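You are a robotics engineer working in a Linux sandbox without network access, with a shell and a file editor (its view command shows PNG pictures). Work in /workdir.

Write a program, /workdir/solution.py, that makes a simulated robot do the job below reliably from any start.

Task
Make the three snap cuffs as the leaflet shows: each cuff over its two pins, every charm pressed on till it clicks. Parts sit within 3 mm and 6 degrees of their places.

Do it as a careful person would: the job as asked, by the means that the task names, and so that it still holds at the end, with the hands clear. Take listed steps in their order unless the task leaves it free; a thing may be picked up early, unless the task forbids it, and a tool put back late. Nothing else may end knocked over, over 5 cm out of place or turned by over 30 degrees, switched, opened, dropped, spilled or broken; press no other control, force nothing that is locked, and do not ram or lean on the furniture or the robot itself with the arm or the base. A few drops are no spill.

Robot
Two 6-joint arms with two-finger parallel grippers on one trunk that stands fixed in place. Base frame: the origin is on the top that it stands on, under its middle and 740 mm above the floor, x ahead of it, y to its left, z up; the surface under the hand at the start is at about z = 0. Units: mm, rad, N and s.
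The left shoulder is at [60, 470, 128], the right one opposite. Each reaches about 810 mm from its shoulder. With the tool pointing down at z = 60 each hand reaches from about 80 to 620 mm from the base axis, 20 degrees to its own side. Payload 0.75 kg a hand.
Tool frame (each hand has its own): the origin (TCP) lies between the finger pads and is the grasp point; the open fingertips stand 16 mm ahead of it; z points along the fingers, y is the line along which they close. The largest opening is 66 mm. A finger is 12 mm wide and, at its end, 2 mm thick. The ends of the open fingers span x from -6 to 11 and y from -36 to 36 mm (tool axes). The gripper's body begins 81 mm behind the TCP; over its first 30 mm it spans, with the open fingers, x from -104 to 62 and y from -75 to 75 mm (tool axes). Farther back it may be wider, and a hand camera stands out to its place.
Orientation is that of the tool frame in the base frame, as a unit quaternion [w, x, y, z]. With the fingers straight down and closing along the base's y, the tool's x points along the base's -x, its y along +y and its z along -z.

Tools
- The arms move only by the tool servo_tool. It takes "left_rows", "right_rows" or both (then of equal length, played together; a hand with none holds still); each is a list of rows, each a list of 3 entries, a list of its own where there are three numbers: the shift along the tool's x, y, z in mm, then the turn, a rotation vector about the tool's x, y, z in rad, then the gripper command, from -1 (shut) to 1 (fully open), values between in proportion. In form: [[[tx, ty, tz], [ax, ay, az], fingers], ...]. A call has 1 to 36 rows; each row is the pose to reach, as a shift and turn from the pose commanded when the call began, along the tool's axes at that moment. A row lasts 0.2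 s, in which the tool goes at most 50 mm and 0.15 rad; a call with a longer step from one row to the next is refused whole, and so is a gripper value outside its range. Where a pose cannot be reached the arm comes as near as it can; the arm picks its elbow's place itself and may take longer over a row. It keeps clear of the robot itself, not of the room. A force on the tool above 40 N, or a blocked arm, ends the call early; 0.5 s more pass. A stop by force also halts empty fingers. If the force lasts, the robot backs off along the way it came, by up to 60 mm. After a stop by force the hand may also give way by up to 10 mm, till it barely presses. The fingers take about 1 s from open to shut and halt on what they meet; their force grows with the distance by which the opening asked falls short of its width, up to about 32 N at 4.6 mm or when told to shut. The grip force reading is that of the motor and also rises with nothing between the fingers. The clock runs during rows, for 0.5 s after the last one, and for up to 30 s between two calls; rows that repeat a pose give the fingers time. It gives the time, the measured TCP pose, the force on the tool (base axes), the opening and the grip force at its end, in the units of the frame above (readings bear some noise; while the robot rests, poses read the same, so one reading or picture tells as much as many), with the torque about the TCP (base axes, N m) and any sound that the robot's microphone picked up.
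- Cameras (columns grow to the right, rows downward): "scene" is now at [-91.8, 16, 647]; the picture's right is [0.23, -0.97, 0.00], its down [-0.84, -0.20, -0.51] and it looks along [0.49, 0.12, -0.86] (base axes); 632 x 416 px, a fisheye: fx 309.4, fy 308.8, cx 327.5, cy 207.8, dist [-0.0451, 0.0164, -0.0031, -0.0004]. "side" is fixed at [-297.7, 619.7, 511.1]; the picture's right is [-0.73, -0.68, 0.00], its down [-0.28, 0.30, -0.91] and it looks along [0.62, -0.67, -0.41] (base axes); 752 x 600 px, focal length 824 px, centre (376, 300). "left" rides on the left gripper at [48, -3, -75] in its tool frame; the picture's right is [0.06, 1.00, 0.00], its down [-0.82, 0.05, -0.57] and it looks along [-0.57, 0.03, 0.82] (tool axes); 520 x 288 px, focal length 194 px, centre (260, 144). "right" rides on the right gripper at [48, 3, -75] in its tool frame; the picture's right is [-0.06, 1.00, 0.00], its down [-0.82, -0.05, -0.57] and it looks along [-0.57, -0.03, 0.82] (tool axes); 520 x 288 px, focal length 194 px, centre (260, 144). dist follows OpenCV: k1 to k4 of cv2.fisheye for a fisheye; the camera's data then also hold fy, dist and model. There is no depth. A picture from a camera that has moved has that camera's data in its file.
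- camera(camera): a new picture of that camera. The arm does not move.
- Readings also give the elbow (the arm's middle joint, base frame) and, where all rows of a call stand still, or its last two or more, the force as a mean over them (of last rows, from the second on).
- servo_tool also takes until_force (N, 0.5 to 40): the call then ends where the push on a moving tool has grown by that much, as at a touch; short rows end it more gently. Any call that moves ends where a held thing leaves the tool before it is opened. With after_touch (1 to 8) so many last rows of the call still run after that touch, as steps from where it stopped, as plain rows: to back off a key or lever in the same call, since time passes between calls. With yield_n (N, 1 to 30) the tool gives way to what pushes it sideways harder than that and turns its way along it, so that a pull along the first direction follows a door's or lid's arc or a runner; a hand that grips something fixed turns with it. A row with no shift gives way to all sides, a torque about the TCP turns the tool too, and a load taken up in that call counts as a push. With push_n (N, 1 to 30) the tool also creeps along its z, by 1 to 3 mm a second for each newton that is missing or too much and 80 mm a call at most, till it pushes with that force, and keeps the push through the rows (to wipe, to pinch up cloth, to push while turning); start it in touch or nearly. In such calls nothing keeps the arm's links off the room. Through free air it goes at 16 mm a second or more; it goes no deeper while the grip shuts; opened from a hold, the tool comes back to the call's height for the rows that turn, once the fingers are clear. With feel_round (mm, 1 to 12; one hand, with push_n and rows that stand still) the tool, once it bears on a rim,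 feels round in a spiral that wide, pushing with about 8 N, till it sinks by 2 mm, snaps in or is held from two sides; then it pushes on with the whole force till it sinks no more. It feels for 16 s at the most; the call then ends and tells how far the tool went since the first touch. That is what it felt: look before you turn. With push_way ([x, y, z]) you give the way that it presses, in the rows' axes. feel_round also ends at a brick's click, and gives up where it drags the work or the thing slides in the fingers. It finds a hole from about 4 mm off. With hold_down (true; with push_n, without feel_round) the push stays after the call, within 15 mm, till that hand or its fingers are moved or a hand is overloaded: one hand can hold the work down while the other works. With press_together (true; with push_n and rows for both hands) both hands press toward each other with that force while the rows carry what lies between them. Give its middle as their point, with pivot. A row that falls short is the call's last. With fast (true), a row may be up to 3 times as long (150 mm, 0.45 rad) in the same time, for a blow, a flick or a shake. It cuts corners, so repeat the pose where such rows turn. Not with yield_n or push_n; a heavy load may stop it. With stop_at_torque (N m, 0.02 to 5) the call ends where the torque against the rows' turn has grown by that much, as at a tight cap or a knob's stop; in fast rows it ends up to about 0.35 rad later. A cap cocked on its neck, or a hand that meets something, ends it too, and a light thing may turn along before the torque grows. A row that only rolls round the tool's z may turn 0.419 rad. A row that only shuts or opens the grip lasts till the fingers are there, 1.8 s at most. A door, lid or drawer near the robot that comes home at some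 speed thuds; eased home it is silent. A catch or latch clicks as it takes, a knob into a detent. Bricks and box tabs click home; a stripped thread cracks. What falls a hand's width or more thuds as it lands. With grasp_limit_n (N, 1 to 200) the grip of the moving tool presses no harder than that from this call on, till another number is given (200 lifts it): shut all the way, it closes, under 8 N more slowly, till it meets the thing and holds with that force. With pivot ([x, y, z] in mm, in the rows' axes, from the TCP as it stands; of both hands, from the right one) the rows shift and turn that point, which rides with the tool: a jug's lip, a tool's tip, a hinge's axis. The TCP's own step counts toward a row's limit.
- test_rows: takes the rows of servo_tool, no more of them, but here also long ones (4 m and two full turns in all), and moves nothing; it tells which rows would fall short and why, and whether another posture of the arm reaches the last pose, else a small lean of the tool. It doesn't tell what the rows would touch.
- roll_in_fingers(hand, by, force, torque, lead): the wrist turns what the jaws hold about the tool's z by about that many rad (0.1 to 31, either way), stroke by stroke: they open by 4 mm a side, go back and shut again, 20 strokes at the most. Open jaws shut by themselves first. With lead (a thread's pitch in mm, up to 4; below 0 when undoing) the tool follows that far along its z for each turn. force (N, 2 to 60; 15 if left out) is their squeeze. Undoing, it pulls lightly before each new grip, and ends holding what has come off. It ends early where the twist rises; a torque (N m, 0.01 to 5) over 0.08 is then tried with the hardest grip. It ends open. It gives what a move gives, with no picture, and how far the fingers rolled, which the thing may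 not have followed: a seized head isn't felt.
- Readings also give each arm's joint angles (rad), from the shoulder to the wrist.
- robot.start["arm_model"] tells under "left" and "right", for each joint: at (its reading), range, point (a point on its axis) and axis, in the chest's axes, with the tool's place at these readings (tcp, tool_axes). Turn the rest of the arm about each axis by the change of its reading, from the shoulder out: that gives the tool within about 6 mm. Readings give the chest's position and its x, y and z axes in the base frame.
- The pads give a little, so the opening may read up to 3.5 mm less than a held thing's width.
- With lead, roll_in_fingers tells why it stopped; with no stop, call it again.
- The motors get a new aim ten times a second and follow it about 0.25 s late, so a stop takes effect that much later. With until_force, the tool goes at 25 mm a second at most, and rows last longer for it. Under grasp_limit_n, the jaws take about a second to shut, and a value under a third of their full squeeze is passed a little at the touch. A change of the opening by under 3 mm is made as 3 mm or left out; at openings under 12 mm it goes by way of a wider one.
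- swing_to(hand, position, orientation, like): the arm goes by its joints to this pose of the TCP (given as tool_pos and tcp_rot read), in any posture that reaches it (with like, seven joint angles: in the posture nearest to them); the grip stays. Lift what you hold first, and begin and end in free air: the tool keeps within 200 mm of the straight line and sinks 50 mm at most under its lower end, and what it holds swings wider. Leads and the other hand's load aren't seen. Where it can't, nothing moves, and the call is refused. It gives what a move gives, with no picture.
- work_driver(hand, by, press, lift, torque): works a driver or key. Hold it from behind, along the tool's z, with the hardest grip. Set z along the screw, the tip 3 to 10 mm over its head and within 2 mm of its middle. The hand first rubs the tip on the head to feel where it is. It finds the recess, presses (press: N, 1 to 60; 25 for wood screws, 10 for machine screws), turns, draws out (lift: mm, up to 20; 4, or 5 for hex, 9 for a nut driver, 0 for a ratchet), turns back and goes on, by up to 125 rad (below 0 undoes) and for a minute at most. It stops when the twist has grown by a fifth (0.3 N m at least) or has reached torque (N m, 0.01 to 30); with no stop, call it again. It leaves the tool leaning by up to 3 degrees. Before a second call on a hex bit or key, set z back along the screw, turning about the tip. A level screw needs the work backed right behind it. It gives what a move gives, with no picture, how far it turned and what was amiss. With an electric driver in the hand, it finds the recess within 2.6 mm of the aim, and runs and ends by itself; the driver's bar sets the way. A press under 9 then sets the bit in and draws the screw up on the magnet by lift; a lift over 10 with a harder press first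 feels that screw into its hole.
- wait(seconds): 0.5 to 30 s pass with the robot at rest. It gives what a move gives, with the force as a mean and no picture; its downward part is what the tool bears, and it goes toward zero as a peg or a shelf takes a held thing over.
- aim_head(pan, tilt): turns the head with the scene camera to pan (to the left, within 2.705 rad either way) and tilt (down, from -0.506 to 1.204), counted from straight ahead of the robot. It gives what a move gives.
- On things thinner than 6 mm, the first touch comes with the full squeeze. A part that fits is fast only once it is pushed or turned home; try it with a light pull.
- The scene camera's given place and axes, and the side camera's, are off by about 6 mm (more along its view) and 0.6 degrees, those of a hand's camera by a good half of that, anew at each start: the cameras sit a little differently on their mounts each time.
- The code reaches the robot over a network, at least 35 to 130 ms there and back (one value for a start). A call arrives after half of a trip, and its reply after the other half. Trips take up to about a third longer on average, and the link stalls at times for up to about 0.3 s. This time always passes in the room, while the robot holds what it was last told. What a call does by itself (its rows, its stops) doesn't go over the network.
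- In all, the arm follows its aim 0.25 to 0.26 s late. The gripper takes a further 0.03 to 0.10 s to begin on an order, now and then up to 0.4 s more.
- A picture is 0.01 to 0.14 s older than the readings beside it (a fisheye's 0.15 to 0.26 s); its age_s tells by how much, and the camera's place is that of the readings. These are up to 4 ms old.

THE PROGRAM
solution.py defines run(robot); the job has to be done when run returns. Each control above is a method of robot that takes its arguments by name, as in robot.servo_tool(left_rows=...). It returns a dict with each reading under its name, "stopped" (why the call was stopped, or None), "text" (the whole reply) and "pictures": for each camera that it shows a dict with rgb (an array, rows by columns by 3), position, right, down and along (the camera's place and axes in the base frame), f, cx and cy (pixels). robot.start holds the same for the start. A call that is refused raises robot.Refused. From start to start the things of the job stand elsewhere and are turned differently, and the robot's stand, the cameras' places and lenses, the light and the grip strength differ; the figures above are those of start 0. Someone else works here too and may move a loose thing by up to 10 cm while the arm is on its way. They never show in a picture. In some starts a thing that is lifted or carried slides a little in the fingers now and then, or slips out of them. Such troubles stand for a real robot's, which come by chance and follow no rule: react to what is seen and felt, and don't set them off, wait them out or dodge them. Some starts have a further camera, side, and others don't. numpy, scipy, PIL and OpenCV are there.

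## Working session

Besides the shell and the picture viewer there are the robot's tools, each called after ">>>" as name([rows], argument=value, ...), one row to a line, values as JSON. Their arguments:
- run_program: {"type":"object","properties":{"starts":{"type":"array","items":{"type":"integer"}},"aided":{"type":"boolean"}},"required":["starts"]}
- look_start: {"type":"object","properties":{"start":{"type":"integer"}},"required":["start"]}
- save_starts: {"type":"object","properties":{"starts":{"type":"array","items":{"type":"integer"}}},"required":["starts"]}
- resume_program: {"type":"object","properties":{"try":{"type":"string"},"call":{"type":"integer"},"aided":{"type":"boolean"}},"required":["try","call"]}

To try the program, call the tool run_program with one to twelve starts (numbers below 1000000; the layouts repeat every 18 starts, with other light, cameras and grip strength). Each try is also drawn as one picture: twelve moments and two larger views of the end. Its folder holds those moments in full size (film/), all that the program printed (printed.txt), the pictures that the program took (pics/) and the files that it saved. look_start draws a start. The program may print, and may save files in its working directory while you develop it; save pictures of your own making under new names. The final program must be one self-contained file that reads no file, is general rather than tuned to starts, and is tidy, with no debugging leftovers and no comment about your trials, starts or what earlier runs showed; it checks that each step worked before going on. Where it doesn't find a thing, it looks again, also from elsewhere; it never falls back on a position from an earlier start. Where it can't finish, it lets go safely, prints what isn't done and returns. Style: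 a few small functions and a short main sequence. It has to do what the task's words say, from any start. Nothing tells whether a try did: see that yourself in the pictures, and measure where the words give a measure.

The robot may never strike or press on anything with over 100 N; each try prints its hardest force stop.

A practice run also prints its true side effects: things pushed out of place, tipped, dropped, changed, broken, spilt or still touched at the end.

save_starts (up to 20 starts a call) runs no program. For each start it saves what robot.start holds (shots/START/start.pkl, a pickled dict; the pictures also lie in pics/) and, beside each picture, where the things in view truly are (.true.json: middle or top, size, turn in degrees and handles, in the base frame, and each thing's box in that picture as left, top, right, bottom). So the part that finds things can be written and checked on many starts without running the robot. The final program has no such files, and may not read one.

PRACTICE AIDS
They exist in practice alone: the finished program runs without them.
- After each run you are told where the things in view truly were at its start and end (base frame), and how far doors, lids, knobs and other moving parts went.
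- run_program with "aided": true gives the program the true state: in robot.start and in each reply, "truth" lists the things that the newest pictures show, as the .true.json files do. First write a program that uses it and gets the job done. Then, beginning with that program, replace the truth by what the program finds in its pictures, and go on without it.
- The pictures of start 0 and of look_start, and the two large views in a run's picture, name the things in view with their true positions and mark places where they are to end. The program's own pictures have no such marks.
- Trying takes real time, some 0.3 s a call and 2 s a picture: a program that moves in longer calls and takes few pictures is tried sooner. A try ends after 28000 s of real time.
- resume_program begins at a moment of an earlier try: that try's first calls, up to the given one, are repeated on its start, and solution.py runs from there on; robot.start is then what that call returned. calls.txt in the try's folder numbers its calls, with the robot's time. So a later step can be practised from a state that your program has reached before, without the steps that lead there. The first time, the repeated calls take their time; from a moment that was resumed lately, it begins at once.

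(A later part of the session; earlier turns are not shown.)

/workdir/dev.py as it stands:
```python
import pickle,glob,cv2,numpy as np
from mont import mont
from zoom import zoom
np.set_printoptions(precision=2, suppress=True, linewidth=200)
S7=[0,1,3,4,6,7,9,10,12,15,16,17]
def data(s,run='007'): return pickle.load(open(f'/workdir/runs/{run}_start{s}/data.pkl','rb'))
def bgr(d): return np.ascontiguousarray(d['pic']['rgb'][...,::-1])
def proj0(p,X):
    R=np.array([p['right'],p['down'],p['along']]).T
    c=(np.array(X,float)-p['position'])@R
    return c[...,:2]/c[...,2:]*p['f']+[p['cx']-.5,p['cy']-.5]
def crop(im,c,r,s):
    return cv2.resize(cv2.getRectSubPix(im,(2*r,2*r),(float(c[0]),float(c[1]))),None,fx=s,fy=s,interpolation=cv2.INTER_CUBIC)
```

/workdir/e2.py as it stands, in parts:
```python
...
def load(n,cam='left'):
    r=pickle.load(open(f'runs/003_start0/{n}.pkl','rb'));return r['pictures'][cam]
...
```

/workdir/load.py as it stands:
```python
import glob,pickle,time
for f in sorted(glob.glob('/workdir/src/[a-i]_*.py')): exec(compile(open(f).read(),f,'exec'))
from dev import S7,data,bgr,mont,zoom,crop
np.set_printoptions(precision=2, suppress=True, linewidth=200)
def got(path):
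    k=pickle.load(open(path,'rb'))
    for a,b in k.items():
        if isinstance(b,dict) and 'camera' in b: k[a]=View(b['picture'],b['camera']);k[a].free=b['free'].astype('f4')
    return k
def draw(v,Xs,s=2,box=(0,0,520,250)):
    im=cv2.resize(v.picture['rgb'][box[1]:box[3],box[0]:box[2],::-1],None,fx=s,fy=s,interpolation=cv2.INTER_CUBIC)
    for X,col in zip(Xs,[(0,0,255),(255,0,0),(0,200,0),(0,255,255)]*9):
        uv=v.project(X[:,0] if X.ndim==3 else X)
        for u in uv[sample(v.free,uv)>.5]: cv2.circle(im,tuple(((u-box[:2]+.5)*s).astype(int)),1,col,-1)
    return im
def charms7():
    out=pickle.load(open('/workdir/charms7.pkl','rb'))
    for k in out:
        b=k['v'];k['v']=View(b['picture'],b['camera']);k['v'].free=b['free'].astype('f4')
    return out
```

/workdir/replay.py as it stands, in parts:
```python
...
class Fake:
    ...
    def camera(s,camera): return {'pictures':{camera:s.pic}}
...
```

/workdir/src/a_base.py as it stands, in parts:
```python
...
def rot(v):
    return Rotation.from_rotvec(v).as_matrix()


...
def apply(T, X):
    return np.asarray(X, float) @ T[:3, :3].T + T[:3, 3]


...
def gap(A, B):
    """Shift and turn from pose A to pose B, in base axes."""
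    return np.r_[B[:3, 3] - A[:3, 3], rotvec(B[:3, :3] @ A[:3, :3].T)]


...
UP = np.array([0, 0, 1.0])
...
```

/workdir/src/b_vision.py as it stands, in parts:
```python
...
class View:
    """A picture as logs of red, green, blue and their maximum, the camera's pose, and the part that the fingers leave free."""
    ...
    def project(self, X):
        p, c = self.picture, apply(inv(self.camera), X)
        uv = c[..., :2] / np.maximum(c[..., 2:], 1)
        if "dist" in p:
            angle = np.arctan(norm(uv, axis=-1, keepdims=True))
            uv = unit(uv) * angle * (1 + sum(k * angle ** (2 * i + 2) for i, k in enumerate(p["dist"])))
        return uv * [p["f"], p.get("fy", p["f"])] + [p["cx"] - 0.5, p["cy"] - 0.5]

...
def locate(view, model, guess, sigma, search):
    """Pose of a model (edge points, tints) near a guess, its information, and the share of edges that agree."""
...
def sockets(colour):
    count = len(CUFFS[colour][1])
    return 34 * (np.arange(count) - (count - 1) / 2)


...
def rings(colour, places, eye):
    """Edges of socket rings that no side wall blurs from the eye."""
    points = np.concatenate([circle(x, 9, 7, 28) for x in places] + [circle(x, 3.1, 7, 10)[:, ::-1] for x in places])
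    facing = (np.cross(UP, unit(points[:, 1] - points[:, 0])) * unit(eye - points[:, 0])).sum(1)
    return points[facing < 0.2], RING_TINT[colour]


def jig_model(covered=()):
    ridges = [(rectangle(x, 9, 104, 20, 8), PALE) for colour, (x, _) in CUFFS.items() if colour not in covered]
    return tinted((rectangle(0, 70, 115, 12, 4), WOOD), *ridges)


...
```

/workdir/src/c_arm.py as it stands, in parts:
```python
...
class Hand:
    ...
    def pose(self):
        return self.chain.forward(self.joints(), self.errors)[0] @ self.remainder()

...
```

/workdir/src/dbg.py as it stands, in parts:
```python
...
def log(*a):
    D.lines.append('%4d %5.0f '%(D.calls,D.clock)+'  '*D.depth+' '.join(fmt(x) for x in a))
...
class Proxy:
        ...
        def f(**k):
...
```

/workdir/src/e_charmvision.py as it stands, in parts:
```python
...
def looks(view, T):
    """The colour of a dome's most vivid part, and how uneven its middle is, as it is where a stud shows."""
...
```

```bash
cd /workdir; grep -v "test " runs/022_start0/trace.txt | sed -n 1,110p | cut -c1-210
```

```text
   7    12 survey -> v7 T(302.0 -2.0 0.0 y0.0 t0) (158,-108,0.0) (162,-46,0.0) (182,46,0.0) (232,100,0.3) (250,196,0.1) (284,154,0.2) (288,24,0.0) (300,122,0.6) (302,-128,0.6) (322,-396,0.0) (330,186,0.0) (332,
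   7    12 calibrate R T(302.0 -2.0 0.0 y0.0 t0)
   9    18   move T(297.0 -112.0 140.0 y-90.0 t10) miss [-0.4  2.2 -5.3 -0.3  0.7  0.2] F [-4.8 -7.5 -2.5]
  10    19   grip -> 66 66.00
  12    21   grip -> 24 24.40
  14    23   grip -> 66 65.70
  15    23   learn -> [  7.8 -14.1  -3.5  -1.5  -0.2   0.4]
  17    28   move T(332.0 -52.0 110.0 y-130.0 t10) miss [-0.4 -0.  -5.6 -0.2  0.5 -0.5] F [ -6.6 -11.7  -4.1]
  18    28   learn -> [-0.2 -0.3  0.8  0.  -0.   0. ]
  21    33   learn -> [ 0.  -1.7  0.2  0.5 -0.2  0. ]
  23    39   move T(267.0 28.0 75.0 y155.0 t10) miss [-2.   1.6 -4.8  0.1  0.6  0.1] F [-4.7 -9.  -3.6]
  24    39   learn -> [ 0.2 -0.3  1.1 -0.2  0.1  0.3]
  27    44   learn -> [-0.1  2.1  0.1 -0.2  0.2  0.1]
  30    50   learn -> [-0.3  0.4 -0.5 -0.2 -0.4 -0.1]
  32    58 calibrate L T(302.0 -2.0 0.0 y0.0 t0)
  34    63   move T(297.0 108.0 140.0 y90.0 t10) miss [-0.3 -0.8 -6.5  0.8  0.6 -0.1] F [-5.8 10.7 -4.4]
  35    64   grip -> 66 66.00
  37    66   grip -> 24 24.40
  39    68   grip -> 66 65.90
  40    68   learn -> [ -3.9 -10.5   1.5  -0.7   1.   -1.3]
  43    72   learn -> [ 0.6 -0.  -0.6 -0.2  0.1  0.1]
  45    79   move T(267.0 -32.0 75.0 y-155.0 t10) miss [-1.1  0.1 -8.   0.5  0.6  0.1] F [-3.4  8.7 -2.3]
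  46    79   learn -> [ 0.9 -0.1 -0.2  0.   0.  -0. ]
  49    85   learn -> [ 0.3 -0.9 -0.2  0.1 -0.1 -0.1]
  51    90   move T(322.0 28.0 110.0 y30.0 t20) miss [ 0.5 -0.7 -4.6  0.2  0.2 -0.3] F [-4.4 10.7 -4.3]
  52    90   learn -> [-0.2 -0.4 -0.4  0.3 -0.2 -0.1]
  52    90 clear_jig 
  52    90   inspect  [288.  24.  12.]
  54    96       move T(289.8 20.4 57.0 y117.1 t0) miss [-0.7  1.2 -4.8  0.3  0.4  0.3] F [-0.7 -0.3 -1.6]
  54    96     approach -> L yaw -63 (0) lean 0
  55    96     spot -> v55 [[-6. -3.  0.]] [0.82]
  57    98     move T(332.8 42.5 54.0 y117.1 t0) miss [ 0.6  0.5 -6.7  0.3  0.4 -0. ] F [-5.9  9.2 -3. ]
  58    98     spot -> v58 [[-6. -2.  0.]] [0.83]
  60   101     move T(234.8 -7.6 54.0 y117.1 t0) miss [-1.  -0.5 -4.9  0.4  0.2  0.3] F [ 0.4  1.4 -1.7]
  61   101     spot -> v61 [[2. 1. 0.]] [0.74]
  61   101     rim -> [v55 v58 v61] T(278.3 22.4 21.3 y-0.0 t8) [-3.7  1.4  9.3] 0.81
  61   101   inspect -> Charm(purple T(278.3 22.4 21.3 y0.0 t0) n3) TRUE purple [281.0, 15.0, 19.0] t0
  61   101   pick  Charm(purple T(278.3 22.4 21.3 y0.0 t0) n3)
  63   105     approach -> L yaw -4 (60) lean 0
  64   107     grip -> 32 31.90
  64   107     close_on L T(278.3 22.4 21.3 y0.0 t0) arr
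  65   107       spot -> v65 [[3. 0. 0.]] [0.72]
  65   107       rim -> [v65] T(280.8 23.2 21.3 y-0.0 t2) [-0.5  0.8 -0. ] 0.78
  69   114       settle -> [ 0.4 -0.3 -1.3  0.  -0.   0.3]
  70   116       settle -> [-0.6  0.  -0.  -0.1  0.2  0.1]
  71   118       grip -> 0 17.50
  71   118     close_on -> T(0.5 -0.0 -6.1 y175.9 t0)
  72   120   pick -> [L T(0.5 -0.0 -6.1 y175.9 t0)]
  72   120   stage  L T(0.5 -0.0 -6.1 y175.9 t0)
  74   124     approach -> L yaw -71 (0) lean -0
  74   124     set_down L T(0.5 -0.0 -6.1 y175.9 t0) [184. 114.   6.] arr
  76   129       move T(184.2 113.5 1.9 y109.2 t0) miss [-0.8 -0.2 -0.7  0.1  0.2  0.1] F [-0.1  0.3  0.7]
  77   130       move T(185.0 113.7 2.7 y109.1 t0) miss [-0.6 -0.3  0.1 -0.   0.   0. ] F [-0.3 -1.2  0.1]
  78   132       grip -> 30 30.50
  79   134   stage -> [Charm(None T(184.0 114.0 9.5 y0.0 t0) n0) -70.80]
  79   134   inspect  [332.  12.  12.]
  81   138       move T(334.0 8.6 57.0 y120.7 t0) miss [ 0.2 -0.2 -6.5  0.6  0.4  0.2] F [-9.  14.1 -3.5]
  81   138     approach -> L yaw -59 (0) lean 0
  82   138     spot -> v82 [[-7. -3.  0.]] [0.78]
  84   141     move T(374.3 33.6 54.0 y120.7 t0) miss [ 0.2  0.9 -7.2  0.6  0.3  0.1] F [-5.7  8.4 -0.7]
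  85   141     spot -> v85 [[-5. -3.  0.]] [0.71]
  87   143     move T(279.8 -22.5 54.0 y120.7 t0) miss [-2.  -1.  -6.2  0.5  0.4 -0.2] F [-6.8 15.6 -3. ]
  88   143     spot -> v88 [[4. 4. 0.]] [0.60]
  88   143     rim -> [v82 v85 v88] T(321.2 11.6 21.9 y-0.1 t5) [-3.8  2.6  9.9] 0.81
  88   143   inspect -> Charm(teal T(321.2 11.6 21.9 y0.0 t0) n3) TRUE teal [324.0, 4.0, 19.0] t0
  88   143   pick  Charm(teal T(321.2 11.6 21.9 y0.0 t0) n3)
  90   148     approach -> L yaw -0 (60) lean 0
  91   149     grip -> 32 30.50
  91   149     close_on L T(321.2 11.6 21.9 y0.0 t0) arr
  92   149       spot -> v92 [[2. 0. 0.]] [0.78]
  92   149       rim -> [v92] T(321.3 11.8 21.9 y-0.0 t1) [-1.9  0.2  0. ] 0.75
  93   151       settle -> [ 0.4 -0.1  1.  -0.2  0.1  0.1]
  94   153       settle -> [ 0.6 -0.7 -0.2  0.4 -0.2 -0. ]
  95   155       grip -> 0 17.30
  95   155     close_on -> T(0.1 -0.0 -3.0 y179.7 t0)
  96   157   pick -> [L T(0.1 -0.0 -3.0 y179.7 t0)]
  96   157   stage  L T(0.1 -0.0 -3.0 y179.7 t0)
  98   162     approach -> L yaw -67 (0) lean 0
  98   162     set_down L T(0.1 -0.0 -3.0 y179.7 t0) [192. 164.   6.] arr
 100   166       move T(192.0 163.9 5.0 y113.3 t0) miss [-0.8  1.2 -0.3  0.3  0.1  0.1] F [ 0.3  0.7 -1.4]
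 101   168       move T(192.8 162.8 5.3 y113.2 t0) miss [-0.2  0.1 -0.2 -0.1  0.1  0.2] F [-1.8  3.5 -1.7]
 102   169       grip -> 30 30.30
 103   171   stage -> [Charm(None T(192.0 164.0 9.5 y0.0 t0) n0) -66.67]
 108   178 survey -> v108 T(302.0 -2.0 0.0 y0.0 t0) (158,-108,0.0) (162,-46,0.0) (182,46,0.0) (186,116,0.0) (194,162,0.0) (232,100,0.3) (250,196,0.1) (284,154,0.3) (300,122,0.6) (304,-128,0.6) (322,-398,0.0) (3
 108   178 lay_cuff  brown
 108   178   pick_cuff  brown
 110   185     move T(356.0 192.0 74.0 y-160.0 t0) miss [ 0.  -0.3 -4.3  0.4 -0.   0.2] F [-7.8  6.5 -2.3]
 111   185     rings -> v111 brown T(352.7 192.6 19.4 y19.1 t0) [-3.3  0.6  3.4 -0.1  0.2 -0.9] 0.65
 112   187     settle -> [ 0.4  1.5  0.8  0.2 -0.3  0.2]
 113   187     rings -> v113 brown T(353.0 192.8 18.9 y19.3 t1) [ 0.3  0.2 -0.5 -0.3  0.7  0.2] 0.64
 115   190     settle -> [ 0.6 -0.3  0.8 -0.1 -0.3  0.2]
 116   192     grip -> 0 22.80
 117   194   pick_cuff -> [L T(0.1 0.5 -2.7 y179.8 t0) T(0.0 0.0 0.0 y180.0 t0)]
 118   200   lower_cuff  L brown T(0.1 0.5 -2.7 y179.8 t0) T(0.0 0.0 0.0 y180.0 t0)
 119   200     rings -> v119 brown T(349.6 -2.8 43.8 y-89.8 t0) [-0.6 -0.2 -1.1  0.   0.4  0.1] 0.69
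 127   213     settle -> [-0.3 -1.1 -1.2 -0.3  0.1  0.2]
 128   213     rings -> v128 brown T(348.3 -0.7 33.4 y-90.2 t0) [-0.  -0.  -0.  -0.1  0.3  0. ] 0.69
 131   218     settle -> [-0.  -0.3  0.5 -0.1 -0.  -0.1]
 132   222     move T(348.2 -1.7 17.6 y89.8 t1) miss [-0.5  0.5 -2.9  0.   0.2 -0.1] F [-1.5  3.5 -0.8]
 132   222   lower_cuff -> True
 133   224   move T(348.7 -2.2 20.4 y89.8 t1) miss [ 0.3 -0.3 -1.3 -0.2 -0.2 -0. ] F [-6.1 10.1 -3.3]
 134   225   grip -> 36 35.80
 136   227   rings -> v136 brown T(348.3 -1.9 22.9 y90.1 t1) [0.3 0.1 2.9 1.5 0.1 0.1] 0.65
 136   227 lay_cuff !! Trouble('the brown cuff is not over its pins')
 136   227 let_go 
 138   233     move T(300.0 470.0 260.0 y180.0 t0) miss [ 1.1 -0.3  4.3  0.8 -0.5  0.1] F [-2.6  0.5 -6.2]
 141   235 survey -> v141 T(302.0 -2.0 0.0 y0.0 t0) (158,-108,0.0) (162,-46,0.0) (182,46,0.0) (186,116,0.0) (194,162,0.0) (232,-104,0.4) (232,104,0.3) (250,196,0.1) (292,-244,0.4) (300,122,0.6) (304,-128,0.6) (
 141   235 clear_jig 
 141   235   inspect  [364. -36.  12.]
 143   241       move T(366.3 -32.7 57.0 y-125.0 t0) miss [-2.   0.1 -8.4 -0.3  0.7  0.3] F [2.2 1.8 2.3]
```

```bash
cd /workdir; cat >> load.py <<'E'
from PIL import Image
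class Run:
    def __init__(s,name):
        s.dir='/workdir/runs/'+name;s.d=pickle.load(open(s.dir+'/log.pkl','rb'));s.looks={l['n']:l for l in s.d['looks']};s.jig=s.d['jig']
        s.files=sorted(f for f in glob.glob(s.dir+'/pics/*.png') if ('left' in f or 'right' in f) and '/000_' not in f)
        s.files.sort(key=lambda f:int(f.split('/')[-1].split('_')[0]));s.order={l['n']:i for i,l in enumerate(s.d['looks'])}
    def v(s,n):
        l=s.looks[n];v=View(dict(l['pic'],rgb=np.array(Image.open(s.files[s.order[n]]).convert('RGB'))),l['camera'])
        v.free=np.unpackbits(l['free'])[:v.free.size].reshape(v.free.shape).astype('f4');v.n=n;v.pose=l['pose'];v.truth=l['truth'];return v
def TT(x,y,z,yaw=0): return pose([x,y,z],rot(np.radians(yaw)*UP))
def around(v,p,Xs=(),r=40,s=4,tag=''):
    u=v.project(np.array([p],float))[0].round().astype(int);x0,y0=np.clip(u[0]-r,0,520-2*r),np.clip(u[1]-r,0,288-2*r)
    im=draw(v,Xs,s,(x0,y0,x0+2*r,y0+2*r));cv2.putText(im,'%s %s'%(getattr(v,'n',''),tag),(3,14),0,.5,(0,255,255),1);return im
def grid(ims,n,path='v/a.png'):
    ims=list(ims);ims+=[ims[0]*0]*(-len(ims)%n);cv2.imwrite(path,np.vstack([np.hstack(ims[i:i+n]) for i in range(0,len(ims),n)]))
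E
cat > t.py <<'E'
from load import *
R=Run('022_start0');print(len(R.files),len(R.looks))
ims=[]
for n,T in ((111,TT(352.7,192.6,19.4,19.1)),(113,TT(353,192.8,18.9,19.3)),(128,TT(348.3,-.7,33.4,-90.2)),(136,TT(348.3,-1.9,22.9,90.1))):
    v=R.v(n);P=rings('brown',sockets('brown'),apply(inv(T),v.camera[:3,3]))[0]
    ims.append(around(v,T[:3,3],[apply(T,P)],80,3))
grid(ims,4)
E
python t.py; for s in 0 4 14; do grep -E "rings|lower_cuff ->|lay_cuff !!" runs/022_start$s/trace.txt | grep -v "^ *[0-9]* *[0-9]*      *rings.*XX" | awk 'NR<=32' | cut -c12-150; done
```

```text
132 132
    rings -> v111 brown T(352.7 192.6 19.4 y19.1 t0) [-3.3  0.6  3.4 -0.1  0.2 -0.9] 0.65
    rings -> v113 brown T(353.0 192.8 18.9 y19.3 t1) [ 0.3  0.2 -0.5 -0.3  0.7  0.2] 0.64
    rings -> v119 brown T(349.6 -2.8 43.8 y-89.8 t0) [-0.6 -0.2 -1.1  0.   0.4  0.1] 0.69
    rings -> v128 brown T(348.3 -0.7 33.4 y-90.2 t0) [-0.  -0.  -0.  -0.1  0.3  0. ] 0.69
  lower_cuff -> True
  rings -> v136 brown T(348.3 -1.9 22.9 y90.1 t1) [0.3 0.1 2.9 1.5 0.1 0.1] 0.65
lay_cuff !! Trouble('the brown cuff is not over its pins')
    rings -> v188 brown T(129.0 -153.1 7.4 y-13.4 t0) [-1.  -1.1 -8.6 -0.  -0.2 -0.9] 0.95
    rings -> v190 brown T(129.5 -152.9 5.8 y-13.1 t2) [ 0.5  0.2 -1.6 -0.3 -1.4  0.3] 0.91
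lay_cuff !! Trouble('the brown cuff was not gripped')
lay_cuff !! Trouble('no hand reaches the brown cuff')
lay_cuff !! Trouble('no hand reaches the brown cuff')
    rings -> v232 black T(326.0 272.2 17.1 y19.3 t1) [-2.   0.2  1.1  0.2 -0.5 -0.7] 0.75
    rings -> v235 black T(326.1 272.5 16.6 y19.2 t1) [ 0.1  0.3 -0.5  0.   0.  -0.1] 0.75
    rings -> v240 black T(302.8 -0.9 44.8 y-90.0 t1) [-0.1  0.1  0.1  0.4  0.   0. ] 0.71
    rings -> v246 black T(302.4 -2.1 30.3 y-90.1 t0) [ 0.  -0.  -0.1 -0.1 -0.2 -0. ] 0.74
  lower_cuff -> True
  rings -> v251 black T(302.4 -2.6 20.3 y90.0 t1) [ 0.4 -0.6  0.3 -0.4 -0.4  0. ] 0.69
    rings -> v259 beige T(339.5 232.6 16.1 y19.2 t2) [-2.5 -1.4  0.1  0.4 -1.5 -0.8] 0.82
    rings -> v262 beige T(339.4 232.9 16.2 y19.2 t2) [-0.1  0.3  0.1 -0.1 -0.3  0. ] 0.77
    rings -> v268 beige T(257.1 -0.8 42.3 y-90.0 t2) [-0.2 -0.4 -1.   1.4  0.3  0. ] 0.82
    rings -> v272 beige T(256.2 -1.4 33.2 y-89.9 t1) [-0.  -0.   0.1  0.1  0.3  0. ] 0.81
  lower_cuff -> True
  rings -> v279 beige T(256.6 -3.6 16.5 y89.7 t2) [ 0.6 -1.6 -3.5 -2.   0.  -0.3] 0.80
lay_cuff !! Trouble('the beige cuff is not over its pins')
    rings -> v340 beige T(256.2 -3.2 16.5 y-90.2 t1) [-3.8 -1.2  0.5 -0.9  0.   2.3] 0.75
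    rings -> v343 beige T(256.4 -2.9 18.1 y-90.3 t1) [ 0.2  0.3  1.6  0.1  0.  -0.1] 0.78
    rings -> v348 beige T(255.8 -1.2 45.3 y-89.9 t1) [0.1 0.1 1.2 0.6 0.6 0.1] 0.83
    rings -> v352 beige T(256.7 -1.8 33.2 y-89.8 t1) [-0.  -0.  -0.  -0.1  0.4  0. ] 0.85
  lower_cuff -> True
  rings -> v357 beige T(255.8 -2.4 17.1 y90.1 t2) [-0.2 -0.4 -2.9 -1.9  0.3  0.1] 0.84
lay_cuff !! Trouble('the beige cuff is not over its pins')
    rings -> v66 brown T(326.6 173.3 17.8 y-15.8 t0) [-3.4 -0.7  1.8  0.   0.2 -0.8] 0.74
    rings -> v68 brown T(326.3 173.0 17.6 y-15.8 t0) [-0.3 -0.3 -0.2 -0.1  0.3  0. ] 0.76
    rings -> v75 brown T(354.3 -8.3 45.0 y-90.6 t1) [-0.2 -0.1 -0.6 -0.3 -0.2 -0.1] 0.75
    rings -> v82 brown T(353.8 -7.9 32.8 y-89.9 t1) [ 0.   0.   0.   0.  -0.2  0. ] 0.76
  lower_cuff -> True
  rings -> v87 brown T(353.8 -8.5 22.0 y90.1 t1) [-0.2 -0.5  2.   0.9  0.2  0.1] 0.74
    rings -> v101 black T(349.1 254.4 16.5 y-15.8 t0) [-4.9 -1.6  0.5 -0.2 -0.3  1.7] 0.91
    rings -> v103 black T(349.1 254.1 16.5 y-15.8 t0) [-0.  -0.3 -0.   0.   0.1  0. ] 0.90
    rings -> v111 black T(307.9 -8.7 44.7 y-90.1 t0) [-0.7 -0.1 -0.3 -0.1 -0.1  0. ] 0.80
    rings -> v120 black T(308.4 -9.2 32.5 y-89.7 t1) [-0. -0.  0.  0. -0.  0.] 0.79
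  lower_cuff -> True
  rings -> v133 black T(307.7 -8.4 20.3 y90.1 t0) [-0.3 -0.4  0.3 -0.2 -0.2  0.1] 0.80
    rings -> v153 beige T(338.2 213.5 15.5 y-15.9 t1) [-3.8 -2.5 -0.5 -0.3 -1.3 -0.9] 0.89
    rings -> v155 beige T(338.2 213.4 15.3 y-15.7 t2) [ 0.1 -0.1 -0.3 -0.2 -0.8  0.2] 0.92
    rings -> v160 beige T(261.3 -8.3 44.9 y-90.1 t1) [-0.8 -0.3 -0.9  1.   0.5 -0.2] 0.73
    rings -> v164 beige T(262.0 -10.0 32.3 y-90.1 t0) [-0.1 -0.  -0.   0.   0.5  0. ] 0.73
  lower_cuff -> True
  rings -> v176 beige T(262.6 -10.5 16.0 y90.3 t3) [ 0.6 -2.5 -4.  -3.2  0.4  0.3] 0.77
lay_cuff !! Trouble('the beige cuff is not over its pins')
    rings -> v242 beige T(262.4 -9.9 16.3 y-90.1 t1) [-5.6 -1.9  0.3 -1.  -0.  -2.6] 0.72
    rings -> v244 beige T(262.1 -10.1 17.6 y-90.0 t1) [-0.3 -0.2  1.3 -0.3  0.1  0.2] 0.73
    rings -> v251 beige T(261.5 -6.7 47.6 y-90.3 t1) [ 0.1 -0.   1.9  0.6  0.4 -0. ] 0.76
    rings -> v256 beige T(261.7 -9.9 30.4 y-90.2 t0) [-0.  -0.  -0.1  0.   0.2 -0. ] 0.77
  lower_cuff -> True
  rings -> v265 beige T(261.9 -9.5 16.5 y90.0 t2) [-0.1 -1.5 -3.5 -2.4  0.4 -0. ] 0.86
lay_cuff !! Trouble('the beige cuff is not over its pins')
    rings -> v325 beige T(261.6 -9.1 15.3 y-90.2 t1) [-4.4 -3.1 -0.7 -0.8 -0.   2.3] 0.67
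    rings -> v327 beige T(261.5 -9.4 18.1 y-90.1 t1) [-0.  -0.4  2.8 -0.4 -0.   0.1] 0.84
    rings -> v332 beige T(261.4 -8.0 46.1 y-90.1 t1) [-0.2 -0.3  0.5  0.4  0.9  0.1] 0.70
    rings -> v334 beige T(261.9 -9.8 31.8 y-89.9 t1) [-0.1  0.  -0.1 -0.1  0.6 -0. ] 0.69
  lower_cuff -> False
    rings -> v338 beige T(263.3 -7.9 39.4 y-90.0 t2) [-0.2 -0.3  0.5 -0.1  0.4  0. ] 0.72
    rings -> v67 brown T(241.0 184.7 16.9 y-10.3 t0) [-1.   0.7  0.9 -0.   0.4 -0.3] 0.81
    rings -> v71 brown T(240.4 184.3 17.6 y-10.2 t1) [-0.6 -0.4  0.7 -0.1  0.3  0.1] 0.86
    rings -> v78 brown T(364.0 -15.9 40.2 y-90.3 t0) [ 0.8  0.1 -0.3 -0.  -0.1 -0.1] 0.75
    rings -> v84 brown T(363.5 -18.8 32.8 y-89.8 t0) [ 0. -0. -0. -0. -0.  0.] 0.75
  lower_cuff -> False
    rings -> v87 brown T(365.6 -21.9 42.1 y-89.6 t1) [ 0.9  0.1 -0.3  1.4  0.2  0.1] 0.81
    rings -> v96 brown T(364.0 -19.5 33.4 y-89.9 t1) [ 0.  -0.1 -0.1 -0.1 -0.1  0. ] 0.79
  lower_cuff -> False
    rings -> v103 brown T(364.8 -20.8 44.8 y-90.1 t1) [ 0.9  0.  -0.4  2.3 -0.1  0.1] 0.82
    rings -> v107 brown T(363.6 -18.0 33.9 y-89.8 t0) [0.  0.1 0.1 0.1 0.2 0.1] 0.76
  lower_cuff -> False
    rings -> v111 brown T(365.1 -22.8 40.1 y-90.0 t1) [ 0.9  0.3 -0.2  4.   0.1  0.1] 0.76
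    rings -> v115 brown T(363.2 -19.1 34.2 y-89.8 t1) [-0.  -0.1 -0.1  0.4 -0.   0.1] 0.79
  lower_cuff -> False
  rings -> v121 brown T(363.4 -26.4 20.8 y89.6 t4) [-0.6 -8.4  0.8 -4.3  0.3 -0.4] 0.25
lay_cuff !! Trouble('the brown cuff is not over its pins')
    rings -> v162 brown T(401.4 -16.6 10.8 y-89.9 t2) [ 9.4  7.4 -5.2  1.7  0.1  0.1] 0.63
    rings -> v166 brown T(401.9 -20.4 4.8 y-90.5 t2) [ 0.5 -3.8 -6.  -0.   0.  -0.6] 0.81
lay_cuff !! Trouble('the brown cuff was not gripped')
    rings -> v217 brown T(401.6 -19.9 6.5 y-90.0 t2) [ 9.6  4.1 -9.5  2.2  0.1  0. ] 0.76
    rings -> v224 brown T(402.2 -20.9 4.5 y-90.3 t2) [ 0.6 -1.  -2.  -0.7  0.3 -0.3] 0.74
lay_cuff !! Trouble('the brown cuff was not gripped')
    rings -> v289 brown T(399.2 -18.6 7.6 y-90.1 t2) [ 7.2  5.4 -8.4  2.3  0.1 -0.1] 0.69
    rings -> v297 brown T(399.2 -20.5 4.6 y-89.9 t2) [ 0.1 -1.8 -3.  -0.6  0.2  0.2] 0.80
lay_cuff !! Trouble('the brown cuff was not gripped')
    rings -> v359 black T(255.6 266.4 16.5 y-10.2 t0) [-2.4 -1.6  0.5  0.   0.  -0.2] 0.92
    rings -> v366 black T(256.0 266.5 16.5 y-10.2 t0) [ 0.3  0.   0.   0.1  0.1 -0. ] 0.87
    rings -> v373 black T(318.2 -17.2 45.2 y-89.7 t0) [ 0.4  0.  -0.2  0.  -0.1 -0. ] 0.79
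    rings -> v381 black T(318.1 -19.0 32.6 y-89.9 t0) [ 0.   0.   0.  -0.1 -0.1  0. ] 0.80
  lower_cuff -> False
    rings -> v384 black T(320.4 -18.3 41.1 y-89.7 t0) [ 0.4  0.  -0.2  0.3 -0.3  0. ] 0.78
    rings -> v392 black T(318.5 -18.9 31.7 y-90.1 t0) [ 0.   0.   0.   0.  -0.2 -0. ] 0.79
```

View /workdir/v/a.png

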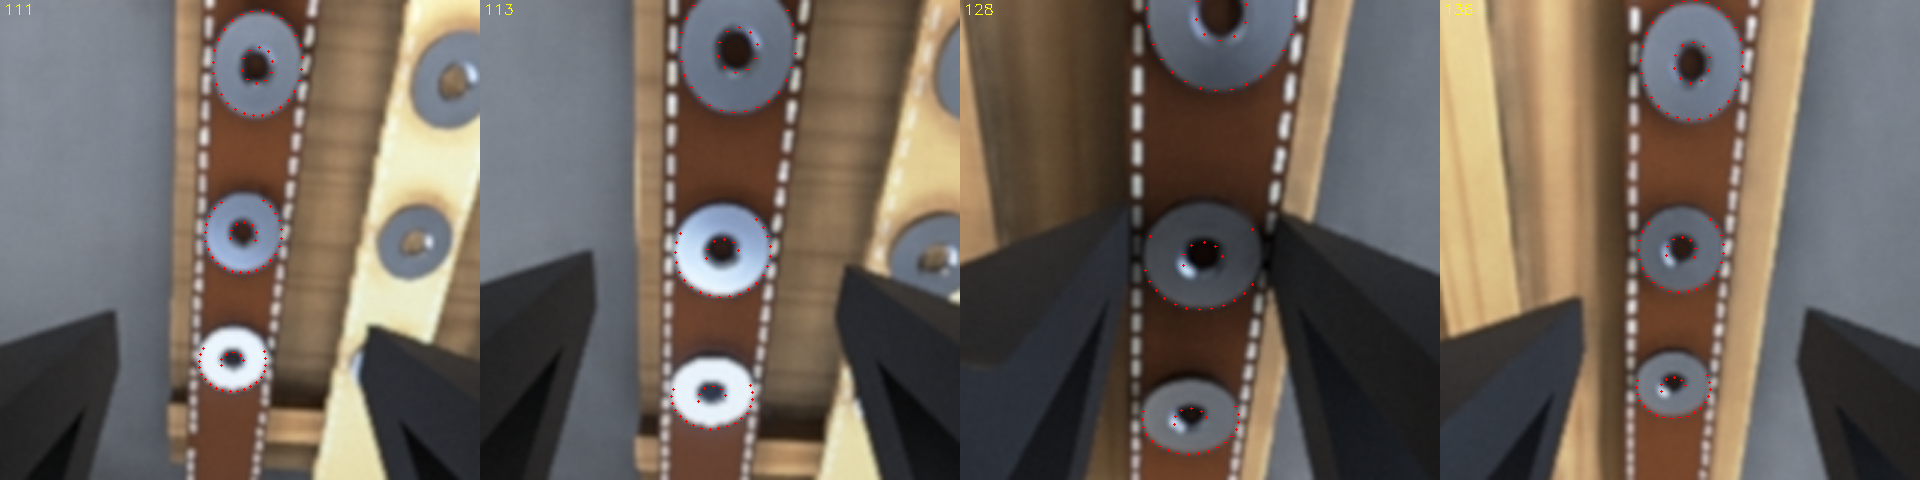

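```bash
cd /workdir; grep -v "test " runs/022_start14/trace.txt | awk '$1>=76 && $1<=122' | cut -c1-150; cat > t.py <<'E'
from load import *
R=Run('022_start14');ims=[]
for n in (78,84,107,121):
    v=R.v(n);j,info,sh=locate(v,jig_model(['brown']),R.jig,[2,2,2,.006,.006,.006],4);print(n,gap(R.jig,j)*[1,1,1,57,57,57],sh,[(t['name'][:8],t['centre'],t['yaw'],t['tilt']) for t in v.truth if 'brown' in t['name'] or 'jig' in t['name']])
    im=draw(v,[apply(j,jig_model(['brown'])[0]),apply(j,np.array([[x,y,z] for x in (-46,0,46) for y in (-88,88) for z in (20,28)]))],2,(60,0,460,288));ims.append(im)
grid(ims,2)
E
python t.py
```

```text
  76   132   pick_cuff -> [L T(-0.8 -1.0 -2.4 y179.9 t12) T(0.0 0.0 0.0 y180.0 t0)]
  77   138   move T(365.0 -17.7 42.4 y89.8 t12) miss [ 0.8 -2.   4.5 -0.4 -0.3  0.2] F [-3.6  5.4 -4.2]
  77   138   lower_cuff  L brown T(-0.8 -1.0 -2.4 y179.9 t12) T(0.0 0.0 0.0 y180.0 t0)
  78   138     rings -> v78 brown T(364.0 -15.9 40.2 y-90.3 t0) [ 0.8  0.1 -0.3 -0.  -0.1 -0.1] 0.75
  83   146     settle -> [-0.1  0.3  0.  -0.   0.1 -0.2]
  84   146     rings -> v84 brown T(363.5 -18.8 32.8 y-89.8 t0) [ 0. -0. -0. -0. -0.  0.] 0.75
  84   146     settle -> [ 0.1  0.2  0.1  0.   0.1 -0. ]
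  85   150     move T(363.7 -18.4 17.7 y90.0 t12) miss [ -1.5   2.2 -10.7   1.    0.5  -0. ] F [-4.3  8.6  2.4]
  85   150   lower_cuff -> False
  86   152   lower_cuff  L brown T(-0.8 -1.0 -2.4 y179.9 t12) T(0.0 0.0 0.0 y180.0 t0)
  87   152     rings -> v87 brown T(365.6 -21.9 42.1 y-89.6 t1) [ 0.9  0.1 -0.3  1.4  0.2  0.1] 0.81
  95   165     settle -> [-0.1  1.1 -0.6  0.   0.2  0. ]
  96   165     rings -> v96 brown T(364.0 -19.5 33.4 y-89.9 t1) [ 0.  -0.1 -0.1 -0.1 -0.1  0. ] 0.79
 100   172     settle -> [-0.1  0.4 -0.1  0.2  0.4  0.1]
 101   176     move T(363.6 -18.3 17.6 y89.7 t13) miss [ -1.5   2.6 -10.6   0.9   0.5   0.1] F [-4.7  7.3  0.3]
 101   176   lower_cuff -> False
 102   178   lower_cuff  L brown T(-0.8 -1.0 -2.4 y179.9 t12) T(0.0 0.0 0.0 y180.0 t0)
 103   178     rings -> v103 brown T(364.8 -20.8 44.8 y-90.1 t1) [ 0.9  0.  -0.4  2.3 -0.1  0.1] 0.82
 106   183     settle -> [-0.1 -0.2 -1.  -0.1 -0.1 -0.1]
 107   183     rings -> v107 brown T(363.6 -18.0 33.9 y-89.8 t0) [0.  0.1 0.1 0.1 0.2 0.1] 0.76
 108   184     settle -> [ 0.1  0.5 -1.1  0.1  0.1  0. ]
 109   188     move T(363.7 -18.5 17.7 y89.7 t14) miss [ -1.1   3.7 -10.4   1.4   0.7   0. ] F [ 4.3 -6.4  8.4]
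 109   188   lower_cuff -> False
 110   190   lower_cuff  L brown T(-0.8 -1.0 -2.4 y179.9 t12) T(0.0 0.0 0.0 y180.0 t0)
 111   190     rings -> v111 brown T(365.1 -22.8 40.1 y-90.0 t1) [ 0.9  0.3 -0.2  4.   0.1  0.1] 0.76
 114   195     settle -> [ 0.3  0.3 -1.5  0.3  0.2 -0. ]
 115   195     rings -> v115 brown T(363.2 -19.1 34.2 y-89.8 t1) [-0.  -0.1 -0.1  0.4 -0.   0.1] 0.79
 115   195     settle -> [ 0.4  0.  -1.4 -0.1  0.1 -0. ]
 116   199     move T(363.7 -19.2 17.5 y89.8 t16) miss [ -1.1   2.9 -10.4   1.    0.4   0. ] F [-7.6 10.   0.8]
 116   199   lower_cuff -> False
 118   203   move T(363.5 -21.4 38.6 y89.9 t17) miss [-0.4  0.6 -0.2  0.3  0.1  0.1] F [ 5.  -6.  -0.2]
 119   204   grip -> 36 35.90
 121   206   rings -> v121 brown T(363.4 -26.4 20.8 y89.6 t4) [-0.6 -8.4  0.8 -4.3  0.3 -0.4] 0.25
 121   206 lay_cuff !! Trouble('the brown cuff is not over its pins')
 121   206 let_go 
78 [-0.46 -0.43  0.59  0.06 -0.3   0.01] 0.8894634776987718 [('brown le', [352.0, -8.0, 41.0], -90.0, 0)]
84 [-0.32 -0.76  0.67  0.07 -0.3   0.16] 0.8327614633928969 [('brown le', [351.0, -11.0, 34.0], -90.0, 1)]
107 [-0.36 -0.63  0.66  0.12 -0.28  0.05] 0.8351820435860628 [('brown le', [351.0, -10.0, 35.0], -90.0, 1)]
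121 [-0.14 -2.17  0.45  0.06 -0.43 -0.09] 0.997407697145399 [('brown le', [390.0, -14.0, 4.0], -91.0, 0)]
```

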